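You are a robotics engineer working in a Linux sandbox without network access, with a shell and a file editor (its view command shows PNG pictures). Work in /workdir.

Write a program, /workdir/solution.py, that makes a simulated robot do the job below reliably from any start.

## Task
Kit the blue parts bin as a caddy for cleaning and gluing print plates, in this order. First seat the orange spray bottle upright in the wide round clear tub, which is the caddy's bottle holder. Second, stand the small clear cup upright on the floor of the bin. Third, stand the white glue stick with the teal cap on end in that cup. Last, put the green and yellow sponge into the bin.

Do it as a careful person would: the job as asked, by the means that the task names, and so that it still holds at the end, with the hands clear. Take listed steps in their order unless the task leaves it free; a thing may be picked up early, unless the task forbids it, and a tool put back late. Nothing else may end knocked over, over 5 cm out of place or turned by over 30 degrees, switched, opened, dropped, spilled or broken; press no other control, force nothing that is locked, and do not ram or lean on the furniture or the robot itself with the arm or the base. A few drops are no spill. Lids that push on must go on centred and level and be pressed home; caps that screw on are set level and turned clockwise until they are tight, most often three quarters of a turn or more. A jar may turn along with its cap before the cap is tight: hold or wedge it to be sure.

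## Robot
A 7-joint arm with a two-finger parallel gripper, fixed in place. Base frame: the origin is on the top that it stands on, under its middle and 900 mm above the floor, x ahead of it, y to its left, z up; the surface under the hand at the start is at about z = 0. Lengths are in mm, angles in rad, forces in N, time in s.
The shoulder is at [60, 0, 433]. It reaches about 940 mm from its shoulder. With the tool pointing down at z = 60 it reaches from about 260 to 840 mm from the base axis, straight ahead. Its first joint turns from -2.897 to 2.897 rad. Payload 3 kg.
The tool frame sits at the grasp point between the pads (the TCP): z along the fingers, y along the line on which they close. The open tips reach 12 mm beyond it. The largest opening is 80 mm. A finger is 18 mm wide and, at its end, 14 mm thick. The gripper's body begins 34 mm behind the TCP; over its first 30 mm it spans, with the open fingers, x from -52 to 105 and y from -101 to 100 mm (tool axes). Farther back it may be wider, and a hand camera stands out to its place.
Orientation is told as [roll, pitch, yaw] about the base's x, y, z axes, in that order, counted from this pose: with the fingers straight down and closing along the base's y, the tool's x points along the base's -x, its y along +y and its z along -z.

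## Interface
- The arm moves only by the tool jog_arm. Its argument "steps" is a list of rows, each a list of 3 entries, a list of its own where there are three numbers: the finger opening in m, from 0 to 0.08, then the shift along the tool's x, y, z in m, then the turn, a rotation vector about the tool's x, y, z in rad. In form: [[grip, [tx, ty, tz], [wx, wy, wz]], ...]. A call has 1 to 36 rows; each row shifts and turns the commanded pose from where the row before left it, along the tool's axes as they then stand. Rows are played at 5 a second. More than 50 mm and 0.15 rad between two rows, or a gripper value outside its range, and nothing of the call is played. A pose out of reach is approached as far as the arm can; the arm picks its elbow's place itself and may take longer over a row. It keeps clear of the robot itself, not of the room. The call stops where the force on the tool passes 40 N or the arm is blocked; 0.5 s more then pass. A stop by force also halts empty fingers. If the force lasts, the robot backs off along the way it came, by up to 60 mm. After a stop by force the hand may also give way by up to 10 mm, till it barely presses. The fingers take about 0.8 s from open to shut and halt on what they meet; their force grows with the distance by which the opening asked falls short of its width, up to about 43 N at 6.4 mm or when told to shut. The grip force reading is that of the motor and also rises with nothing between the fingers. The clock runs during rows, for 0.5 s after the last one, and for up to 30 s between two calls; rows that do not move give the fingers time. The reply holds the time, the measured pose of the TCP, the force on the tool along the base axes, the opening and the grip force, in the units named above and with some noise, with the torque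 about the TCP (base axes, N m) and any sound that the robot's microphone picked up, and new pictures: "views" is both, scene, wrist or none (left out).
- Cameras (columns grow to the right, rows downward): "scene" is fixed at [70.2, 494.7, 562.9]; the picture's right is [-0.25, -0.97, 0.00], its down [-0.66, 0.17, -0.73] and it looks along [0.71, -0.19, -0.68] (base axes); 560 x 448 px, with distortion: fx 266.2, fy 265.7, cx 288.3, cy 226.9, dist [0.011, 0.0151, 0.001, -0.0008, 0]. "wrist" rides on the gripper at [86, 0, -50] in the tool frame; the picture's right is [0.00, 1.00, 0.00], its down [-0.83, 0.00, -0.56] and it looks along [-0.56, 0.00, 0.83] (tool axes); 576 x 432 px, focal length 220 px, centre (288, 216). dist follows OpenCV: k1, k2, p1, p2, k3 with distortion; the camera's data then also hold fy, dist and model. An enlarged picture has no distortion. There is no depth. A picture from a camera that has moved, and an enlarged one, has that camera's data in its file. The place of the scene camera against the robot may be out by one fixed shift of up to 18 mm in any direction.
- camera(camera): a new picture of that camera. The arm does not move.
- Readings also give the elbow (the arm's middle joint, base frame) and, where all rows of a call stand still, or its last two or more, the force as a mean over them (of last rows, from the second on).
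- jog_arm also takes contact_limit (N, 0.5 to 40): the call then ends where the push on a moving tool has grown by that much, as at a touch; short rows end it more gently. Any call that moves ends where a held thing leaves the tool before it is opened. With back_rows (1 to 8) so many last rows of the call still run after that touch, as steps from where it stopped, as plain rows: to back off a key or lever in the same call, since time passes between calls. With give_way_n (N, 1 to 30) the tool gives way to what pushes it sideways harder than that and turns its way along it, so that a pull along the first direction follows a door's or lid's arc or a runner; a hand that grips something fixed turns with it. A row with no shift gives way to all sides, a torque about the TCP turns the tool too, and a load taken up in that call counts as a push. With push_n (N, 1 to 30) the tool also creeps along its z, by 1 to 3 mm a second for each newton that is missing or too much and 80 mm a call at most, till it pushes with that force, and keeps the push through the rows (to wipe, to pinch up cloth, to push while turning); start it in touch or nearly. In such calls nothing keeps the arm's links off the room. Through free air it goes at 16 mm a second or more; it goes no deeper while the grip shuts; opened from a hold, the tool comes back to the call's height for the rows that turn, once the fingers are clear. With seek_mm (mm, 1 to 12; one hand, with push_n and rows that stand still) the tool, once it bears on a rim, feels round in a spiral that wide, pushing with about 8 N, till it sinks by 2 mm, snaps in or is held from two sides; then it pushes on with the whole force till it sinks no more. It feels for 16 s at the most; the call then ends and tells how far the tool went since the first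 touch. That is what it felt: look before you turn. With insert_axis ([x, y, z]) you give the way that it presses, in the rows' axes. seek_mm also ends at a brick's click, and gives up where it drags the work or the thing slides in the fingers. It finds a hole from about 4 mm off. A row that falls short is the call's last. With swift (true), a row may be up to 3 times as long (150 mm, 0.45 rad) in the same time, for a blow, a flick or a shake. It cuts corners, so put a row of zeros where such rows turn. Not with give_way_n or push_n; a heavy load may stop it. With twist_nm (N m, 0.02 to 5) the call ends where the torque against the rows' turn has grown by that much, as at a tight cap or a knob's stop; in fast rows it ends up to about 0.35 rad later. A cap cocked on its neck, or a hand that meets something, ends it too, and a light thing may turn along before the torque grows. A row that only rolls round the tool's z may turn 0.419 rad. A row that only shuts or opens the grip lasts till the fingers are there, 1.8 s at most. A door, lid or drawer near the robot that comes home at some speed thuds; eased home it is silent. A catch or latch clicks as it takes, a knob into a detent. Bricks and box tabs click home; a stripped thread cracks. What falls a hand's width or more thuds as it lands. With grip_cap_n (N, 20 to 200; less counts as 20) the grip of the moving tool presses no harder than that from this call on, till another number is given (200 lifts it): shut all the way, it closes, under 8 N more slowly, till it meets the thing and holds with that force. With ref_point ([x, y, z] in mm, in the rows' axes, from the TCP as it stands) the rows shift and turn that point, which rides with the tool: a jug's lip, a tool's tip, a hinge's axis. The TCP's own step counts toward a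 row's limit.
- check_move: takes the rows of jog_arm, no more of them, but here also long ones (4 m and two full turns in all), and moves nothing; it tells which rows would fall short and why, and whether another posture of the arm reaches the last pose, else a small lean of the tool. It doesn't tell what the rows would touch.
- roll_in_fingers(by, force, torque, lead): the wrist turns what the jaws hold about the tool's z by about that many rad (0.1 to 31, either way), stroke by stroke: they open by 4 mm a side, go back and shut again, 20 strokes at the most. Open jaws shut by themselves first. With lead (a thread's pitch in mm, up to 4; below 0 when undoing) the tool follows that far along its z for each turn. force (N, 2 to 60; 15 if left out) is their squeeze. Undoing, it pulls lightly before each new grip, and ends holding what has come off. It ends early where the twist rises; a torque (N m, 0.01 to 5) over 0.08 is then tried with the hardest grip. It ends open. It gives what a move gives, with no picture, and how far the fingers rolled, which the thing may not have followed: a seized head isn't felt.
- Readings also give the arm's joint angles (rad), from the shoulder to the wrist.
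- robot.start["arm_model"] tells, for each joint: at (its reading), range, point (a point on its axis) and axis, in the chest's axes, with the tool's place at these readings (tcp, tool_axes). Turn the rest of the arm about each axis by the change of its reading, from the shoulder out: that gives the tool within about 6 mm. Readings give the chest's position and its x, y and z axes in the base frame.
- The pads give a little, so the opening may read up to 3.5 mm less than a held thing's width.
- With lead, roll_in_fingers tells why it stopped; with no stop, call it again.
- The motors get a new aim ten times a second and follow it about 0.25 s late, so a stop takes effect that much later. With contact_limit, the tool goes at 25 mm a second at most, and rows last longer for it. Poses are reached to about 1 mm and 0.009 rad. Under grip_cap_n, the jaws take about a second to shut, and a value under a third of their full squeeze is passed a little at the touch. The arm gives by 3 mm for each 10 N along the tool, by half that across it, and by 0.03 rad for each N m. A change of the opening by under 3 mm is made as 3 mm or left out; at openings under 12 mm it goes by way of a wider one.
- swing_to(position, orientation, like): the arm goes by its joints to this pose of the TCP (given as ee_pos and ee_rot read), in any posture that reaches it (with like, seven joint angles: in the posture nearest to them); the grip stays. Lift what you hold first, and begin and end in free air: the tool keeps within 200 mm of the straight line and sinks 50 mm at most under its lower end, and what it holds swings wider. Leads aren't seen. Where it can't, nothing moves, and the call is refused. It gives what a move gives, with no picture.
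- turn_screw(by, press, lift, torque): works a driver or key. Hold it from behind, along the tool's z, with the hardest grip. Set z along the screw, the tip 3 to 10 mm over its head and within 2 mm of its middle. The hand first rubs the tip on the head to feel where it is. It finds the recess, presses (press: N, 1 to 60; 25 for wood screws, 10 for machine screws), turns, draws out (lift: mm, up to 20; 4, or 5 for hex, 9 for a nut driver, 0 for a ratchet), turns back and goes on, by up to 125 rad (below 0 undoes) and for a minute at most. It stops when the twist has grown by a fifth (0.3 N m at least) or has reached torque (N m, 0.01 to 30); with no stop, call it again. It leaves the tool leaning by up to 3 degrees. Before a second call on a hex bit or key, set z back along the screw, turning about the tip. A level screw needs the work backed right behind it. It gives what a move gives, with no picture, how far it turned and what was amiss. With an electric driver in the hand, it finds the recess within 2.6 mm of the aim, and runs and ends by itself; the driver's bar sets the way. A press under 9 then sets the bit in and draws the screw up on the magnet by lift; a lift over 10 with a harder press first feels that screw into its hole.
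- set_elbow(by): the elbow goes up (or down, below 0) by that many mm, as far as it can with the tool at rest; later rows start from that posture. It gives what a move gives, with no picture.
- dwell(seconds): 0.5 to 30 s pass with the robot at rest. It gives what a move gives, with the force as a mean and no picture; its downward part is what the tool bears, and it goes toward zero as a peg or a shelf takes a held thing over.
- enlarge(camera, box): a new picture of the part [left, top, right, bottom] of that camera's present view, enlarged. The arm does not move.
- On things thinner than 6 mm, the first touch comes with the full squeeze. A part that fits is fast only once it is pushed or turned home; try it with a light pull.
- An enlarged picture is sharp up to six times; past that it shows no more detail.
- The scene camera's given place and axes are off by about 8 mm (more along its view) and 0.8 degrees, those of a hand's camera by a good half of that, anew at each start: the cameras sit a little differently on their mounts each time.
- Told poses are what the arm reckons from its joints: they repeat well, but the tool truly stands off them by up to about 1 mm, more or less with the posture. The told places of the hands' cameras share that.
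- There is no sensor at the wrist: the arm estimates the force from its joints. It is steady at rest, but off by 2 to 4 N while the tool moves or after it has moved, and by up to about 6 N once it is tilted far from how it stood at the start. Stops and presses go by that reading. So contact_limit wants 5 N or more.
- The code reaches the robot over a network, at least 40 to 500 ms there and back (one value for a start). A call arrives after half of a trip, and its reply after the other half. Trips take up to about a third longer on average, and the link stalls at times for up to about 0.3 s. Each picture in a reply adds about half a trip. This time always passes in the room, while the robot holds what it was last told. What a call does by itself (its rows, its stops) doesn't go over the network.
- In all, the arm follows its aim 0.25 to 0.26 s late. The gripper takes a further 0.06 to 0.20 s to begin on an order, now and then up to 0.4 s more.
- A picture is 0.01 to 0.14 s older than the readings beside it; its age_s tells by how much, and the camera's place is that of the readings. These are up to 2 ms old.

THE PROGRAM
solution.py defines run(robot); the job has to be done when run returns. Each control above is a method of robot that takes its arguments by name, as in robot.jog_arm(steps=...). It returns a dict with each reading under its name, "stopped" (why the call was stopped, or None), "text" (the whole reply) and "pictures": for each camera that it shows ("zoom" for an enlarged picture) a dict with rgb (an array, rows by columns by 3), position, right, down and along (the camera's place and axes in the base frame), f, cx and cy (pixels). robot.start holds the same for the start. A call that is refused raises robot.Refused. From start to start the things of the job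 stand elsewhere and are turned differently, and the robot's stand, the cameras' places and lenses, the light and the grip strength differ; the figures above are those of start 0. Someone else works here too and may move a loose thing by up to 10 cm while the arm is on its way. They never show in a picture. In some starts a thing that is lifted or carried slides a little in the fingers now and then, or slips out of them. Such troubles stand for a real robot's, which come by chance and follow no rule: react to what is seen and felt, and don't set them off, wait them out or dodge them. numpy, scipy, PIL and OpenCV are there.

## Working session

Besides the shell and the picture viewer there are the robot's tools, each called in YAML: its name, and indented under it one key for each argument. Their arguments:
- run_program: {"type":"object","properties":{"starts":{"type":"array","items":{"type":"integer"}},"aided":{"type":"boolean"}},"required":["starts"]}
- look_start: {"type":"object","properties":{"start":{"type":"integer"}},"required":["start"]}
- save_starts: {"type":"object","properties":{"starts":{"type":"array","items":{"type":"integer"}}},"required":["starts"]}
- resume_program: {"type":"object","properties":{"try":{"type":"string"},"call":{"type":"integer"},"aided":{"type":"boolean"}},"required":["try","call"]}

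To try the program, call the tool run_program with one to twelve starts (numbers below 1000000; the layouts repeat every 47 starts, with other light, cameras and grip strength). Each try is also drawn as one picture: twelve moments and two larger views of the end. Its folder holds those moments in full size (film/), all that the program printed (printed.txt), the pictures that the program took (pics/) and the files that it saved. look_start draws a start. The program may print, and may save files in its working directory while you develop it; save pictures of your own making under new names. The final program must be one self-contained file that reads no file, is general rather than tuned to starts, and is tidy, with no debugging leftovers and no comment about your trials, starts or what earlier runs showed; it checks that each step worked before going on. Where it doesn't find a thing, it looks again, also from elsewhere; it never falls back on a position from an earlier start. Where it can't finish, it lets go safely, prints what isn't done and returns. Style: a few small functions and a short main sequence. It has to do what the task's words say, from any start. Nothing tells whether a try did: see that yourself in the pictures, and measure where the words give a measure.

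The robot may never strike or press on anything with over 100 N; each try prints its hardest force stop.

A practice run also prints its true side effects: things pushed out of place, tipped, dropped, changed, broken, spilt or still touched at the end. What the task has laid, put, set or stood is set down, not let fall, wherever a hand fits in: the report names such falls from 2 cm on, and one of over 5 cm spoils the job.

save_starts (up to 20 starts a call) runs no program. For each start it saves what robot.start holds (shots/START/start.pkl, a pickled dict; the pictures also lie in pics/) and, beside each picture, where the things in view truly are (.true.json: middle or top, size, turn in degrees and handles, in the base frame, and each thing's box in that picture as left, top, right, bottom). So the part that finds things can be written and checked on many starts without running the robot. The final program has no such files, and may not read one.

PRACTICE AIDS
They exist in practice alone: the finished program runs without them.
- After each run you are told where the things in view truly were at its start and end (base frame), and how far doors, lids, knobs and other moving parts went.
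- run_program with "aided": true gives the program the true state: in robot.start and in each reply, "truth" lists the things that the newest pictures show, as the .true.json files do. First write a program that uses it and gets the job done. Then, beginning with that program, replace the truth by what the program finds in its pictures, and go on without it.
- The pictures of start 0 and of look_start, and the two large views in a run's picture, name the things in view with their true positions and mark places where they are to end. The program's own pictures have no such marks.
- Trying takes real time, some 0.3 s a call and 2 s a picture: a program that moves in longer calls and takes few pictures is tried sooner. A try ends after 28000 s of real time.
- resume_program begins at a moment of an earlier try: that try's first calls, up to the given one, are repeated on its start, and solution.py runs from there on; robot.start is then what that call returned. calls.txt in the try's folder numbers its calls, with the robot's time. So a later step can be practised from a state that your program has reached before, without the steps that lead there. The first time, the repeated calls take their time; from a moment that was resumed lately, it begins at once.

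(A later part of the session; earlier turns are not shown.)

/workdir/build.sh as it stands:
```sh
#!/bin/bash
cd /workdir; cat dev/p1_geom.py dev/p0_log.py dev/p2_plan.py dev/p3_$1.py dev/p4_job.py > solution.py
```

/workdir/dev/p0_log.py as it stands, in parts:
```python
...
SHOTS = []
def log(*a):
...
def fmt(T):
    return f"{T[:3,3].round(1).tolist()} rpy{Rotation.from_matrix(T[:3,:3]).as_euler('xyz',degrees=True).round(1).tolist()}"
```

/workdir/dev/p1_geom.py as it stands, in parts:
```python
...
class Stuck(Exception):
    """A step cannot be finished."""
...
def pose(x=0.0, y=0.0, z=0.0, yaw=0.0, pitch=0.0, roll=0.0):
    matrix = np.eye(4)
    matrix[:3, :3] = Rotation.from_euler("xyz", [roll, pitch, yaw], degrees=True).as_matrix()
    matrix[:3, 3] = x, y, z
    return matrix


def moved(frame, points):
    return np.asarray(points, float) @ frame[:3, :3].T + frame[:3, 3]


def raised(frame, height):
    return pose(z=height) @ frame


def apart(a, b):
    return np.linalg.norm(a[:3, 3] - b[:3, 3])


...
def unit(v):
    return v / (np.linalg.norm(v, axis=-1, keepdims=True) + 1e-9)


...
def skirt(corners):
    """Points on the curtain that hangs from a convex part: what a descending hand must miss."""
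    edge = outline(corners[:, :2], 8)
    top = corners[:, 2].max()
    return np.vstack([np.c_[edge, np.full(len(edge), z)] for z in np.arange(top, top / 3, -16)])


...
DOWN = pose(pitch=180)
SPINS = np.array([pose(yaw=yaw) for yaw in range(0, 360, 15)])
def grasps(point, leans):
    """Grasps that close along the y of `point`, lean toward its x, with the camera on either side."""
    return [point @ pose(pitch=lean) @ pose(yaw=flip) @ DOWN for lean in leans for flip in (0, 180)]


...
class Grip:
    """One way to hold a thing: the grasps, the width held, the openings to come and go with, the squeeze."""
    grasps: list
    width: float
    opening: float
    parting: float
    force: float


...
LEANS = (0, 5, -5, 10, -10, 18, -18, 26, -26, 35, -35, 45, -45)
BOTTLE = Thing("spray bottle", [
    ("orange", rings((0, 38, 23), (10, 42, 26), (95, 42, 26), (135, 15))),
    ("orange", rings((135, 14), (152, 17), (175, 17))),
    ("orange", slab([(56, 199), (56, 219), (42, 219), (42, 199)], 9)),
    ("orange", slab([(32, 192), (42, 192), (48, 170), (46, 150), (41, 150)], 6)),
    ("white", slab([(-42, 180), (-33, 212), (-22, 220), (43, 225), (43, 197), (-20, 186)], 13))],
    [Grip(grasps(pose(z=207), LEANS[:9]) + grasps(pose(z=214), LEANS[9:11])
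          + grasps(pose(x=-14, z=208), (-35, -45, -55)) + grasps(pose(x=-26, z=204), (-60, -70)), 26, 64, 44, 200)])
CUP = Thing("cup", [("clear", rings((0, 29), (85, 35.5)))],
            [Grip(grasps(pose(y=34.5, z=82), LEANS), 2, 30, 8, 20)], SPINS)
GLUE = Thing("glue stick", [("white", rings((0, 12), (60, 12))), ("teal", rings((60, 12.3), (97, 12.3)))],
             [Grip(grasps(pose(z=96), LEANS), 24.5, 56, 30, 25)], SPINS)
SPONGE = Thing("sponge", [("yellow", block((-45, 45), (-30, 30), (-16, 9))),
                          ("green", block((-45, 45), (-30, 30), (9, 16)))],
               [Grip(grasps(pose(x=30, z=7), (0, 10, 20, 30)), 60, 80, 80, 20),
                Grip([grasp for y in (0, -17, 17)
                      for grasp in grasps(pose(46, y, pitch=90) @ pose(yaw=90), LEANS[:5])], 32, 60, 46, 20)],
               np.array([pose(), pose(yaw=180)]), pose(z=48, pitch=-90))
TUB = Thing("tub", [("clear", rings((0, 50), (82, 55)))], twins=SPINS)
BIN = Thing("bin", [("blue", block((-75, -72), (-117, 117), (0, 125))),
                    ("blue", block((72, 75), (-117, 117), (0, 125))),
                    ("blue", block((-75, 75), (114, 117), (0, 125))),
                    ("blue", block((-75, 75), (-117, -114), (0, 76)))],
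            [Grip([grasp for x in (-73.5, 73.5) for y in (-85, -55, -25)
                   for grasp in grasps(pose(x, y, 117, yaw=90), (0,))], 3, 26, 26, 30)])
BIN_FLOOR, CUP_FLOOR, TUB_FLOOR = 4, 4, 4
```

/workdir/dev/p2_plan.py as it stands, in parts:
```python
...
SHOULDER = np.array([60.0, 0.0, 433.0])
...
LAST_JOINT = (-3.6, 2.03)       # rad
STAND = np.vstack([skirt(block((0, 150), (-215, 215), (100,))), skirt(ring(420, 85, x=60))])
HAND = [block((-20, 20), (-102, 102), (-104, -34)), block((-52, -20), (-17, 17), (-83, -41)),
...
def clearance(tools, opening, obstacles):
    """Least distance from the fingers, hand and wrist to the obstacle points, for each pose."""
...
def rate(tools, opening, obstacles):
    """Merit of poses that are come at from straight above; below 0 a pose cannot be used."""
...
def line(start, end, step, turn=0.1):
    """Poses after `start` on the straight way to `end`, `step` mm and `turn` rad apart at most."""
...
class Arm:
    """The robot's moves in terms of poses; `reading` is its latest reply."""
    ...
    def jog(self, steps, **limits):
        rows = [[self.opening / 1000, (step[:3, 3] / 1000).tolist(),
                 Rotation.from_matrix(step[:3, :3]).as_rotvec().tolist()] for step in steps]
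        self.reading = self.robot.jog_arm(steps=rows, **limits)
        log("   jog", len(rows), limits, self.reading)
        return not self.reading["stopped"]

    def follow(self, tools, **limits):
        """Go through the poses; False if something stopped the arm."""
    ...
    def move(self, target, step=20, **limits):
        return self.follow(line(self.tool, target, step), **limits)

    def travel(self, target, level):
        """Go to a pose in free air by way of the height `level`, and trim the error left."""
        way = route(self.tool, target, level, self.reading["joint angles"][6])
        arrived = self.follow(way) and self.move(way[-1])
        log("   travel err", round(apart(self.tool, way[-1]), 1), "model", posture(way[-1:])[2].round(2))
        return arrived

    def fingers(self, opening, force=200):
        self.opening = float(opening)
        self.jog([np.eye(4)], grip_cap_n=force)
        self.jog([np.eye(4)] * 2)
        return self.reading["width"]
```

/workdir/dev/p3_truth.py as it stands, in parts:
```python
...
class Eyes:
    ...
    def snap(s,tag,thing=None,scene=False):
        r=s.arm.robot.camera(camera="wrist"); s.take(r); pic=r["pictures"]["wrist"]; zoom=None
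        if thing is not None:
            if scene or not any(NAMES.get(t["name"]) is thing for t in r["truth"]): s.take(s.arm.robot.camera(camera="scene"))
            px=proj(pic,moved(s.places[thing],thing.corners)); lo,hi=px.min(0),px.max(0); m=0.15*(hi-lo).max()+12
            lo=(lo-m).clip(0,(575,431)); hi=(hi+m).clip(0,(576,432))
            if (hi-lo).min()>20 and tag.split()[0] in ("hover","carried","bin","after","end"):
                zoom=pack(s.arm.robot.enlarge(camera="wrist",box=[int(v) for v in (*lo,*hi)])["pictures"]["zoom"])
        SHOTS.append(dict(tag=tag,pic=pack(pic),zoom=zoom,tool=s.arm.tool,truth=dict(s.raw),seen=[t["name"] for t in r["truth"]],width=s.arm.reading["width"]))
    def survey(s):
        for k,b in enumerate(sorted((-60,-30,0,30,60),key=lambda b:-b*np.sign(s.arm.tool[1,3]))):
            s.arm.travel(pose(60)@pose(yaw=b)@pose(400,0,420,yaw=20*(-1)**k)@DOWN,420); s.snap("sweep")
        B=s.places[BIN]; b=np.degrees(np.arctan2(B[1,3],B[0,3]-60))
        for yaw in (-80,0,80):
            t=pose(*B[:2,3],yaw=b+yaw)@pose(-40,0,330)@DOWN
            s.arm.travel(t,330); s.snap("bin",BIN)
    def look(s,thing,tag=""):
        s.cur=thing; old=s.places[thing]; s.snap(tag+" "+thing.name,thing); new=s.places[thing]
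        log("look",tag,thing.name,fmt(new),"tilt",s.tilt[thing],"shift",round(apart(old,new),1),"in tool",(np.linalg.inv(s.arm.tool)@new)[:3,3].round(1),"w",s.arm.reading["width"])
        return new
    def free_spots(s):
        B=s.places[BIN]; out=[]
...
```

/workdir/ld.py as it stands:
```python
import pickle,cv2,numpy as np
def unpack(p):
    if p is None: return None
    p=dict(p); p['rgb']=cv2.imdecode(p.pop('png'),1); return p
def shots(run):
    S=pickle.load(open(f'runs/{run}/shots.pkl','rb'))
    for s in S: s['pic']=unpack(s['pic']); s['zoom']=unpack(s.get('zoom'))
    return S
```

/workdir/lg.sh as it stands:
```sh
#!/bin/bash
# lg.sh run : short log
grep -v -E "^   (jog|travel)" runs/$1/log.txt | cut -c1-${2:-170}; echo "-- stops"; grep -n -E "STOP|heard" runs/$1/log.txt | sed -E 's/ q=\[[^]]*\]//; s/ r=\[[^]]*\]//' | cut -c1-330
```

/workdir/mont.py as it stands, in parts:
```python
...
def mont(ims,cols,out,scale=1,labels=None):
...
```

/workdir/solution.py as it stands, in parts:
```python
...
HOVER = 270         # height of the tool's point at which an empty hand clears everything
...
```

View /workdir/v.png

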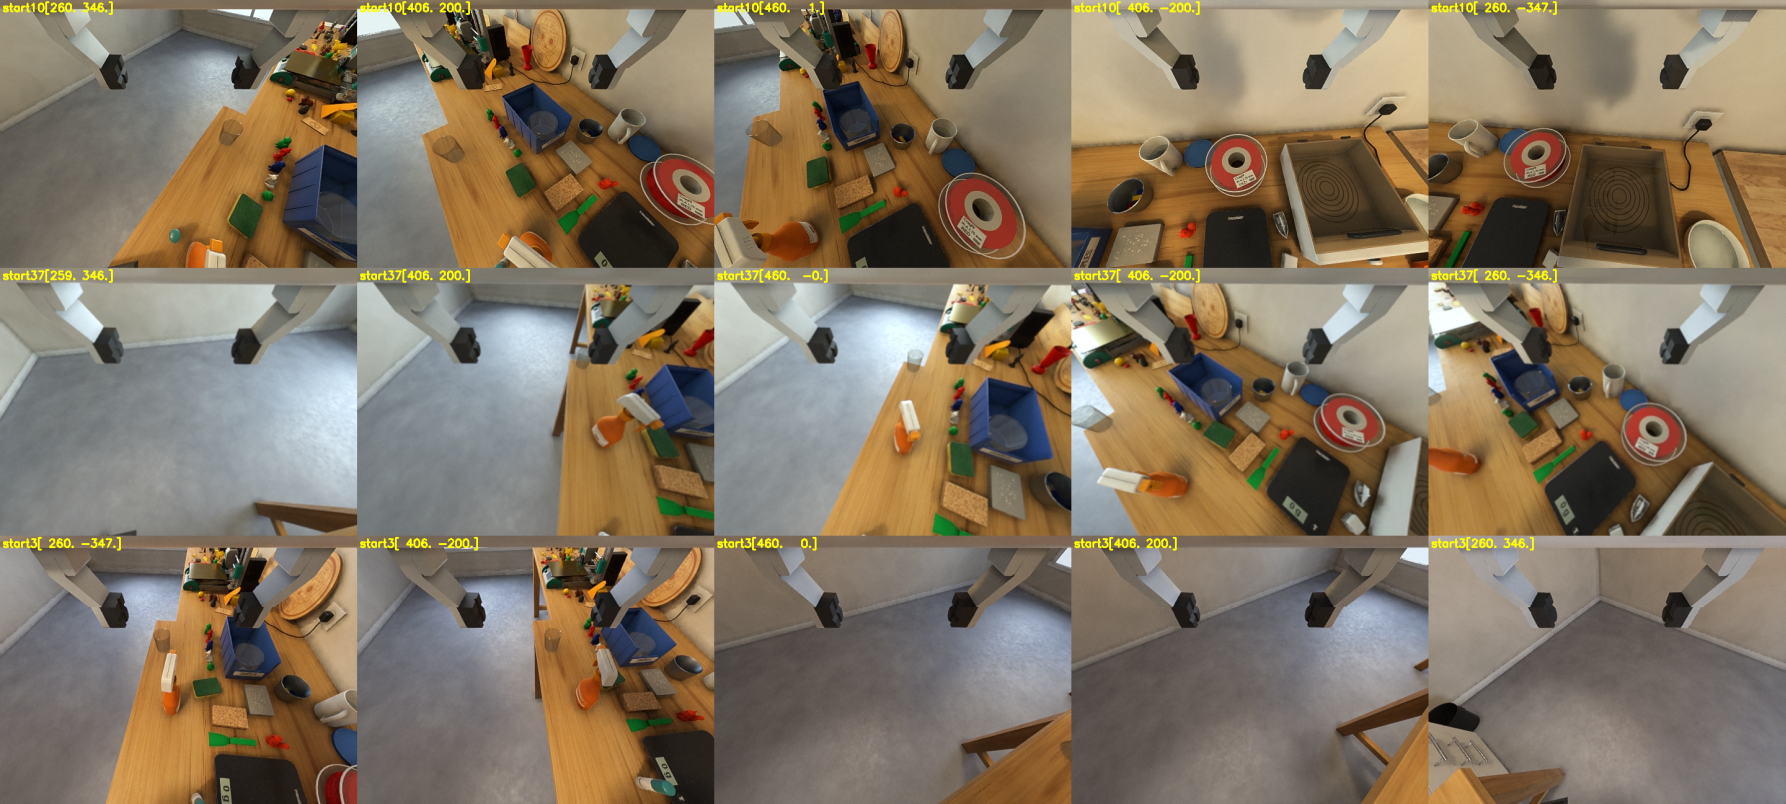

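```bash
cd /workdir && python3 - <<'EOF'
from ld import *; from mont import mont
ims=[];lab=[]
for r in ('010_start3','010_start37'):
    S=shots(r)
    for s in S:
        if s['zoom'] is not None and not s['tag'].startswith(('carried','hover bin')):
            z=s['zoom']['rgb'][...,::-1]; k=400/max(z.shape[:2]); ims.append(cv2.resize(z,None,fx=k,fy=k,interpolation=cv2.INTER_AREA)); lab.append(s['tag']+str(z.shape[:2]))
print(len(ims)); mont(ims[:20],5,'v.png',1,lab)
print({k:v for k,v in S[5]['zoom'].items() if k!='rgb'}); print({k:v for k,v in S[5]['pic'].items() if k!='rgb'})
EOF
```

```text
30
{'position': array([ 732.5, -178.7,  379.4]), 'right': array([ 9.655e-01, -2.604e-01, -8.000e-04]), 'down': array([-0.2148, -0.7985,  0.5625]), 'along': array([-0.1471, -0.5429, -0.8268]), 'f': 383.9, 'cx': 303.7, 'cy': 304.8, 'age_s': 0.048}
{'position': array([ 732.6, -178.8,  379.4]), 'right': array([ 9.655e-01, -2.604e-01, -8.000e-04]), 'down': array([-0.2148, -0.7985,  0.5624]), 'along': array([-0.1471, -0.5428, -0.8269]), 'f': 220.4, 'cx': 288.0, 'cy': 216.0, 'age_s': 0.048}
```

View /workdir/v.png

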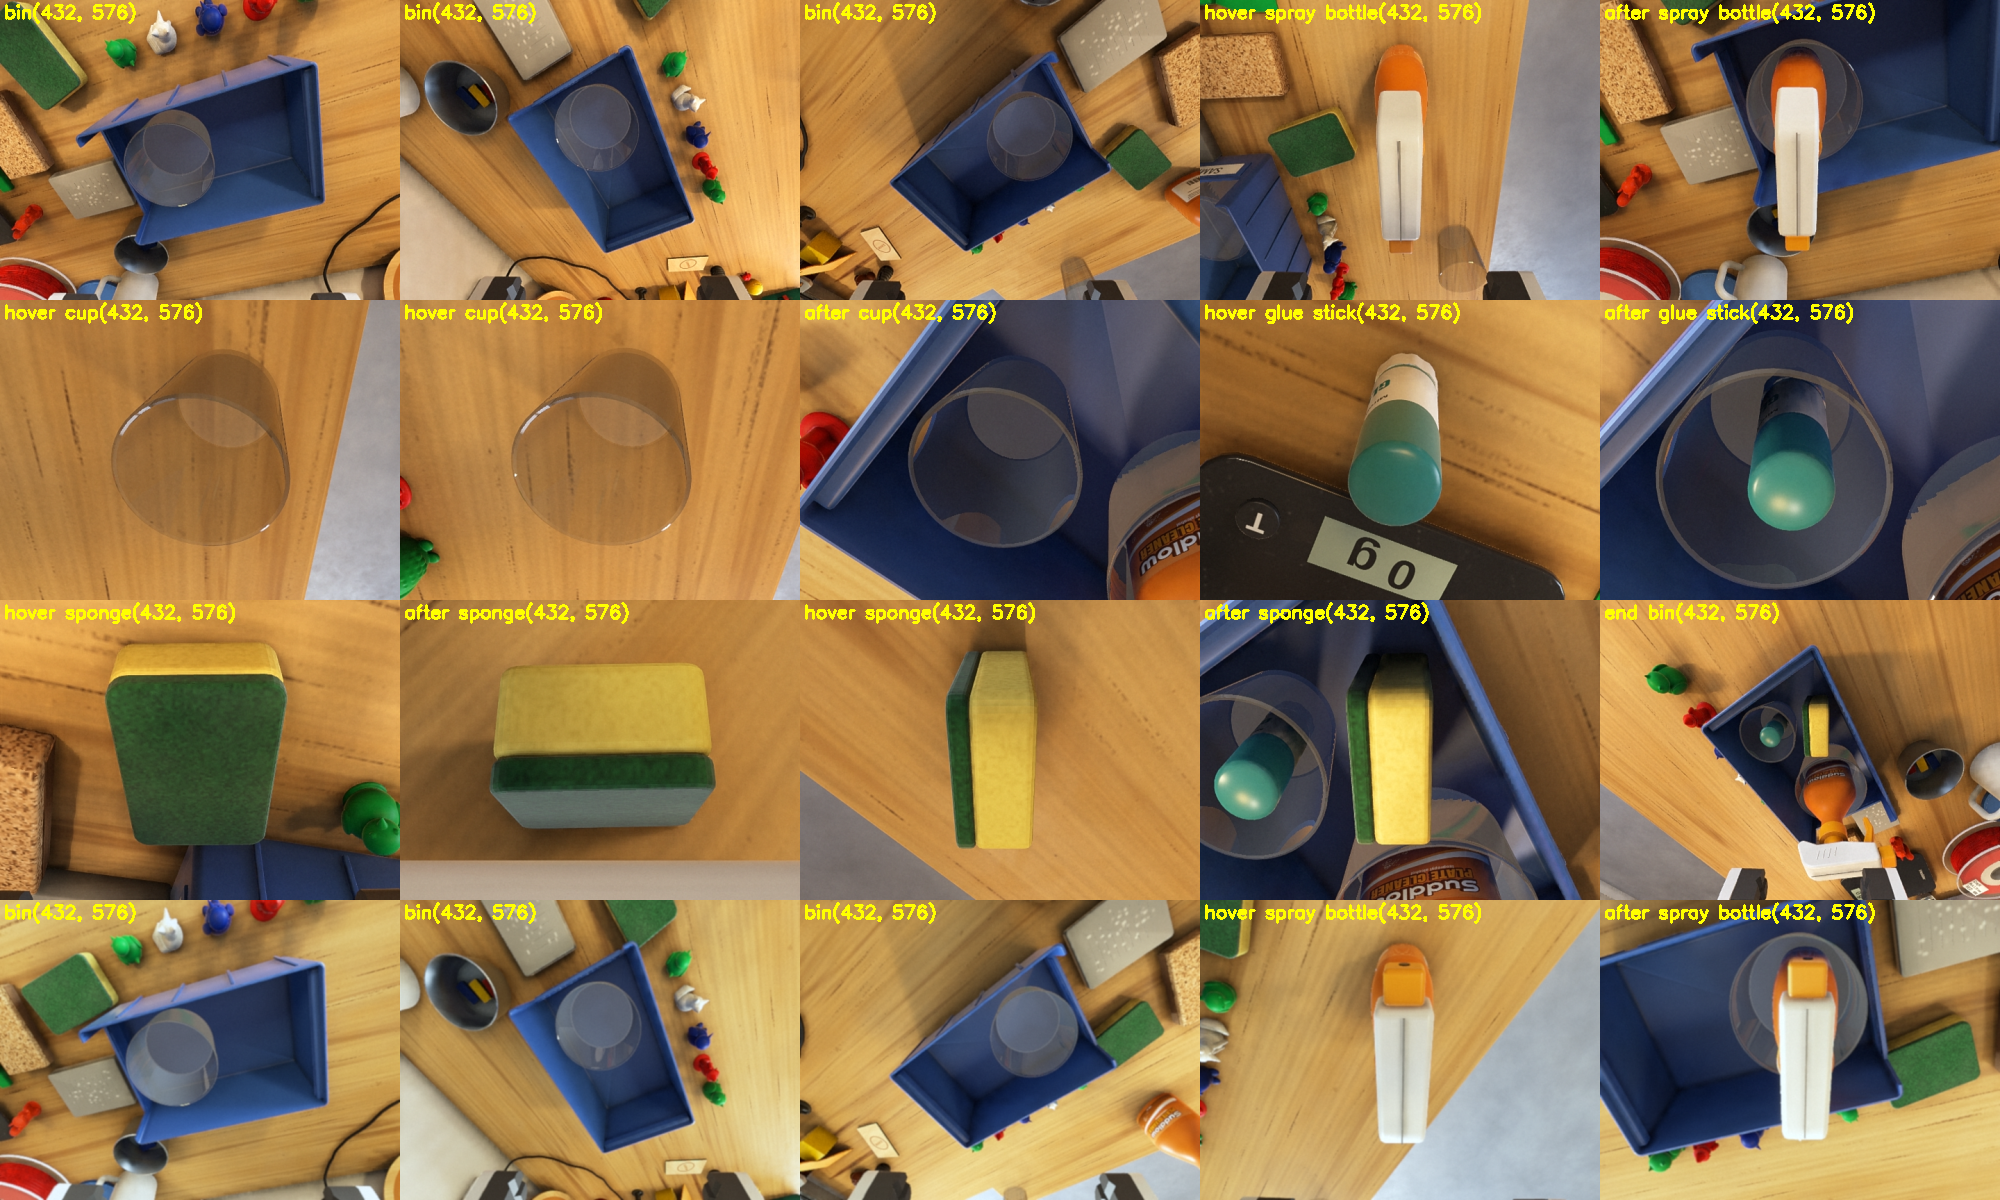

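```bash
cd /workdir
cat > dev/p4_job.py <<'EOF'
# ---------------------------------------------------------------- where things are to go

EASY_RADIUS = 808   # from the shoulder's axis; farther out the hand cannot stand upright in the bin


def radius(place):
    return np.hypot(*(place[:2, 3] - SHOULDER[:2]))


def within(frame, place):
    return (np.linalg.inv(frame) @ place)[:3, 3]


def bin_is_far(places):
    return radius(places[BIN] @ pose(y=45)) > EASY_RADIUS


def near_side(places):
    """The sign of the bin's x on the side that faces the robot."""
    return np.sign(within(places[BIN], pose(*SHOULDER))[0])


def tub_in_front(places):
    return within(places[BIN], places[TUB])[1] < 0


def tub_shove(places):
    """How the tub has to slide so that the free end of the bin is within reach."""
    y = within(places[BIN], places[TUB])[1]
    return places[BIN][:3, 1] * (30 - y if bin_is_far(places) and y < 20 else 0)


def bottle_goals(places):
    """Across the bin if the hand is to work behind the bottle; else with the nozzle to the back."""
    seat = pose(*tub_shove(places)) @ places[BIN] @ pose(*within(places[BIN], places[TUB])) @ pose(z=FLOOR)
    if bin_is_far(places):
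        return np.array([seat @ pose(yaw=yaw) for yaw in (60, 75, 90, 105)])
    return np.array([seat @ pose(yaw=yaw * near_side(places)) @ pose(y=-5, yaw=flip)
                     for yaw in (15, 30) for flip in (0, 180)])


def cup_goals(places):
    """The corner of the bin's free end on the robot's side, which leaves room for the sponge."""
    return places[BIN] @ pose(31 * near_side(places), 69 if tub_in_front(places) else -73, FLOOR) @ SPINS


def glue_goals(places):
    inward = -near_side(places) * places[BIN][:2, 0]
    return pose(*(places[CUP][:2, 3] + 6 * inward), 2 * FLOOR) @ SPINS


def sponge_goals(places):
    """On end beside the cup, wherever it stays clear of the walls and of what is in the bin."""
    points = np.unique(obstacles(places, but=SPONGE)[:, :2].round(1), axis=0)

    def gap(spot):
        hull = cv2.convexHull(np.float32(moved(spot, SPONGE.corners)[:, :2]))
        near = points[np.hypot(*(points - spot[:2, 3]).T) < 60]
        return min((-cv2.pointPolygonTest(hull, tuple(point), True) for point in near), default=60)

    spots = np.array([places[BIN] @ pose(-x * near_side(places), y, FLOOR) @ spin @ SPONGE.standing
                      for x in range(20, 45, 4) for spin in SPINS
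                      for y in (range(27, 80, 8) if tub_in_front(places) else range(-82, -30, 8))])
    gaps = np.array([gap(spot) for spot in spots])
    return spots[gaps >= min(5, gaps.max() - 2)]


def stands_in(thing, holder, leeway):
    """A test of whether the thing is upright on the holder's floor, near enough to its axis."""
    def test(places):
        x, y, z = within(places[holder], places[thing])
        return np.hypot(x, y) < leeway and z < 15 and places[thing][2, 2] > 0.96
    return test


def in_bin(thing, places):
    x, y, z = within(places[BIN], places[thing])
    return abs(x) < 72 and abs(y) < 114 and z < 90


@dataclass
class Step:
    """One part of the job; `slack` is how far short of the floor the thing may be let go."""
    words: str
    thing: Thing
    goals: object
    slack: int
    done: object


STEPS = [
    Step("seat the spray bottle in the tub", BOTTLE, bottle_goals, 0, stands_in(BOTTLE, TUB, 25)),
    Step("stand the cup in the bin", CUP, cup_goals, 15,
         lambda places: in_bin(CUP, places) and stands_in(CUP, BIN, 110)(places)),
    Step("stand the glue stick in the cup", GLUE, glue_goals, 6, stands_in(GLUE, CUP, 24)),
    Step("put the sponge into the bin", SPONGE, sponge_goals, 13, lambda places: in_bin(SPONGE, places))]


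# ---------------------------------------------------------------- choosing grasps

@dataclass
class Plan:
    """One pick and place: the grip, its grasp, the twin that it takes, and the goal for that twin."""
    grip: Grip
    grasp: np.ndarray
    twin: np.ndarray
    goal: np.ndarray
    final: bool


def obstacles(places, but):
    return np.vstack([STAND] + [skirt(moved(place, corners)) for thing, place in places.items()
                                if thing is not but for _, corners in thing.parts])


def both(a, b):
    """Merit of two poses that are both needed: mostly that of the worse."""
    return np.minimum(a, b) + 0.1 * np.maximum(a, b) * (np.minimum(a, b) > 0)


def make_plan(step, eyes):
    """Straight to a goal if one grasp serves both ends well, else by way of a free spot on the bench."""
    thing, goals = step.thing, step.goals(eyes.places)
    points = obstacles(eyes.places, but=thing)
    options = [(grip, grasp) for grip in thing.grips for grasp in grip.grasps]
    here = np.array([rate(eyes.places[thing] @ thing.twins @ grasp, grip.opening, points) for grip, grasp in options])
    there = np.array([rate(raised(goals @ grasp, step.slack), grip.parting, points) for grip, grasp in options])
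    take, leave = here.max(1), there.max(1)
    direct = both(take, leave)
    best = direct.argmax()
    log("plan", thing.name, "take", take.max().round(1), "leave", leave.max().round(1), "direct", take[best].round(1), leave[best].round(1), best)
    spots = eyes.free_spots() if direct[best] <= 0.6 * leave.max() else []
    if spots:
        rests = np.array([pose(*spot) @ spin @ thing.standing for spot in spots for spin in SPINS])
        between = np.array([rate(rests @ grasp, grip.opening, points) for grip, grasp in options])
        staged = both(both(between, take[:, None]), both(between, leave[:, None]).max(0))
        first, rest = np.unravel_index(staged.argmax(), staged.shape)
        log("  staged", staged.max().round(1), first, take[first].round(1), between[first, rest].round(1))
        if staged.max() > max(1.3 * direct[best], 0):
            return Plan(*options[first], thing.twins[here[first].argmax()], rests[rest], False)
    if direct[best] <= 0:
        raise Stuck(f"the hand has no way to take the {thing.name} to its place")
    return Plan(*options[best], thing.twins[here[best].argmax()], goals[there[best].argmax()], True)


# ---------------------------------------------------------------- the job

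def pick(arm, eyes, thing, plan):
    """Close on the thing, looking again on the way down; False if it has moved or was missed."""
    planned = eyes.places[thing]
    arm.opening = plan.grip.opening
    arm.travel(raised(planned @ plan.twin @ plan.grasp, 90), HOVER)
    for height in (40, 36):
        if apart(eyes.locate(thing, "hover" if height == 40 else "near"), planned) > 12:
            return False
        tool = eyes.places[thing] @ plan.twin @ plan.grasp
        arm.move(raised(tool, height))
    if arm.move(tool, 10, contact_limit=9):
        arm.fingers(0, plan.grip.force)
        log("GRIP", thing.name, arm.reading["width"])
        if arm.holds(plan.grip):
            return True
        arm.fingers(plan.grip.opening)
    arm.move(raised(arm.tool, 60), 10)
    return False


def set_down(arm, eyes, thing, plan, slack):
    """Lower the held thing till it touches, or as far as the hand has room; False if it jams."""
    shove = tub_shove(eyes.places) if thing is BOTTLE and plan.final else np.zeros(3)
    tool = plan.goal @ plan.grasp
    entry = pose(*-shove) @ tool
    heights = np.arange(slack + 1.0)
    room = clearance(np.array([raised(tool, height) for height in heights]), plan.grip.parting,
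                     obstacles(eyes.places, but=thing))
    short = heights[np.argmax(room >= min(1.5, room.max()))]
    log("set down", thing.name, fmt(tool), "short by", short, "room", room[[0, -1]].round(1))
    arm.move(raised(entry, 140), 15)
    if not arm.move(raised(entry, 35), 10, contact_limit=10):
        return False
    arm.move(raised(entry, short), 4, contact_limit=8)
    if shove.any():
        tool = raised(tool, arm.tool[2, 3] - tool[2, 3] + 5)
        arm.follow([raised(arm.tool, 5), *line(raised(arm.tool, 5), pose(*9 * unit(shove)) @ tool, 5), tool])
        arm.move(raised(tool, -7), 4, contact_limit=8)
        eyes.places[TUB] = pose(*shove) @ eyes.places[TUB]
    eyes.locate(thing, "down")
    arm.fingers(plan.grip.parting)
    eyes.places[thing] = plan.goal
    arm.move(raised(arm.tool, 30), 8)
    arm.travel(raised(tool, 130), 0)
    return True


def carry(arm, eyes, step, plan):
    """Take the held thing to the plan's goal and set it down."""
    thing = step.thing
    hang = arm.tool[2, 3] - moved(eyes.places[thing], thing.corners)[:, 2].min()
    entry = pose(*-tub_shove(eyes.places) * (thing is BOTTLE and plan.final)) @ plan.goal @ plan.grasp
    ok = arm.move(raised(arm.tool, 30), 8)
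    eyes.locate(thing, "lifted")
    ok = ok and arm.holds(plan.grip) and arm.travel(raised(entry, 160), hang + (170 if thing is BOTTLE else 260))
    eyes.locate(thing, "carried")
    if ok and set_down(arm, eyes, thing, plan, step.slack if plan.final else 0):
        return
    log("LOST", thing.name)
    arm.robot.dwell(seconds=2)
    eyes.locate(thing, "lost")
    arm.fingers(plan.grip.opening)
    arm.move(raised(arm.tool, 60))


def carry_out(arm, eyes, step):
    for _ in range(8):
        plan = make_plan(step, eyes)
        log("  grasp", fmt(plan.grasp), "goal in bin", fmt(np.linalg.inv(eyes.places[BIN]) @ plan.goal), plan.final)
        if pick(arm, eyes, step.thing, plan):
            carry(arm, eyes, step, plan)
        eyes.locate(step.thing, "after")
        if step.done(eyes.places):
            return
        if (eyes.tilt[step.thing] or 0) > 20: raise Stuck("tipped")
    raise Stuck(f"the {step.thing.name} did not get to its place")


def draw_bin_nearer(arm, eyes):
    """Slide a far bin a little toward the robot by its side wall."""
    if not bin_is_far(eyes.places):
        return
    grip = BIN.grips[0]
    best = rate(eyes.places[BIN] @ np.array(grip.grasps), grip.opening, obstacles(eyes.places, but=BIN)).argmax()
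    if pick(arm, eyes, BIN, Plan(grip, grip.grasps[best], pose(), None, True)):
        slide = pose(*(eyes.places[BIN][:3, :3] @ [8 * near_side(eyes.places), -41, 0]))
        arm.move(slide @ arm.tool, 4)
        arm.fingers(grip.opening)
        arm.move(raised(arm.tool, 60), 10)
        for thing in (BIN, TUB):
            eyes.places[thing] = slide @ eyes.places[thing]
    eyes.study_bin()


def run(robot):
    arm = Arm(robot)
    eyes = Eyes(arm)
    try:
        eyes.survey()
        draw_bin_nearer(arm, eyes)
        for step in STEPS:
            carry_out(arm, eyes, step)
        arm.travel(raised(arm.tool, 80), HOVER)
        eyes.locate(BIN, "end")
        for t, p in eyes.places.items(): log("END", t.name, fmt(np.linalg.inv(eyes.places[BIN]) @ p), eyes.tilt[t])
    except Stuck as why:
        print("Not done:", why)
    finally:
        pickle.dump(SHOTS, open("shots.pkl", "wb"))
EOF
python3 - <<'EOF'
p='dev/p1_geom.py'; s=open(p).read()
s=s.replace("BIN_FLOOR, CUP_FLOOR, TUB_FLOOR = 4, 4, 4","FLOOR = 4           # thickness of the floors of bin, tub and cup")
s=s.replace("grasps(pose(z=207), LEANS[:9]) + grasps(pose(z=214), LEANS[9:11])","grasps(pose(z=200), LEANS[:5]) + grasps(pose(z=205), LEANS[5:9]) + grasps(pose(z=212), LEANS[9:11])")
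open(p,'w').write(s)
p='dev/p2_plan.py'; s=open(p).read()
s=s.replace('''        self.jog([np.eye(4)] * 2)
        return self.reading["width"]
''','''        self.jog([np.eye(4)] * 2)

    def holds(self, grip):
        return grip.widths[0] < self.reading["width"] < grip.widths[1]
''')
s=s.replace("STAND = np.vstack","HOVER = 280                     # height of the tool's point at which an empty hand clears everything\nSTAND = np.vstack")
open(p,'w').write(s)
p='dev/p1_geom.py'; s=open(p).read()
s=s.replace("the width held,","the widths it may read,").replace("    width: float\n","    widths: tuple\n")
s=s.replace("26, 64, 44, 200","(19, 30), 64, 44, 200").replace("2, 30, 8, 20","(1, 9), 30, 8, 20").replace("24.5, 56, 30, 25","(19, 28), 56, 30, 25").replace("60, 80, 80, 20","(12, 66), 80, 80, 20").replace("32, 60, 46, 20","(3, 38), 60, 46, 20").replace("3, 26, 26, 30","(1, 9), 26, 26, 30")
open(p,'w').write(s)
p='dev/p3_truth.py'; s=open(p).read()
a=s.index("    def survey(s):"); b=s.index("    def look(s")
s=s[:a]+'''    def survey(s):
        s.snap("start"); t0=s.arm.tool
        B=s.places[BIN]; b=np.degrees(np.arctan2(B[1,3],B[0,3]-60))
        for yaw in (-50,60):
            s.arm.travel(pose(60,yaw=b)@pose(380,0,400,yaw=yaw)@DOWN,400); s.snap("sweep")
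        s.study_bin()
    def study_bin(s):
        B=s.places[BIN]; b=np.degrees(np.arctan2(B[1,3],B[0,3]-60))
        for yaw in (80,0,-80):
            t=pose(*B[:2,3],yaw=b)@pose(-60,yaw=yaw)@pose(-20,0,330)@DOWN
            s.arm.travel(t,330); s.snap("bin",BIN)
'''+s[b:].replace("def look(","def locate(").replace("(np.linalg.inv(s.arm.tool)@new)[:3,3].round(1)","(np.linalg.inv(s.arm.tool)@new)[:3,3].round(1).tolist()")
s=s.replace('("hover","carried","bin","after","end")','("hover","bin","after","end")')
open(p,'w').write(s)
EOF
./build.sh truth && python3 -c "import solution"
```

```text
(no output)
```

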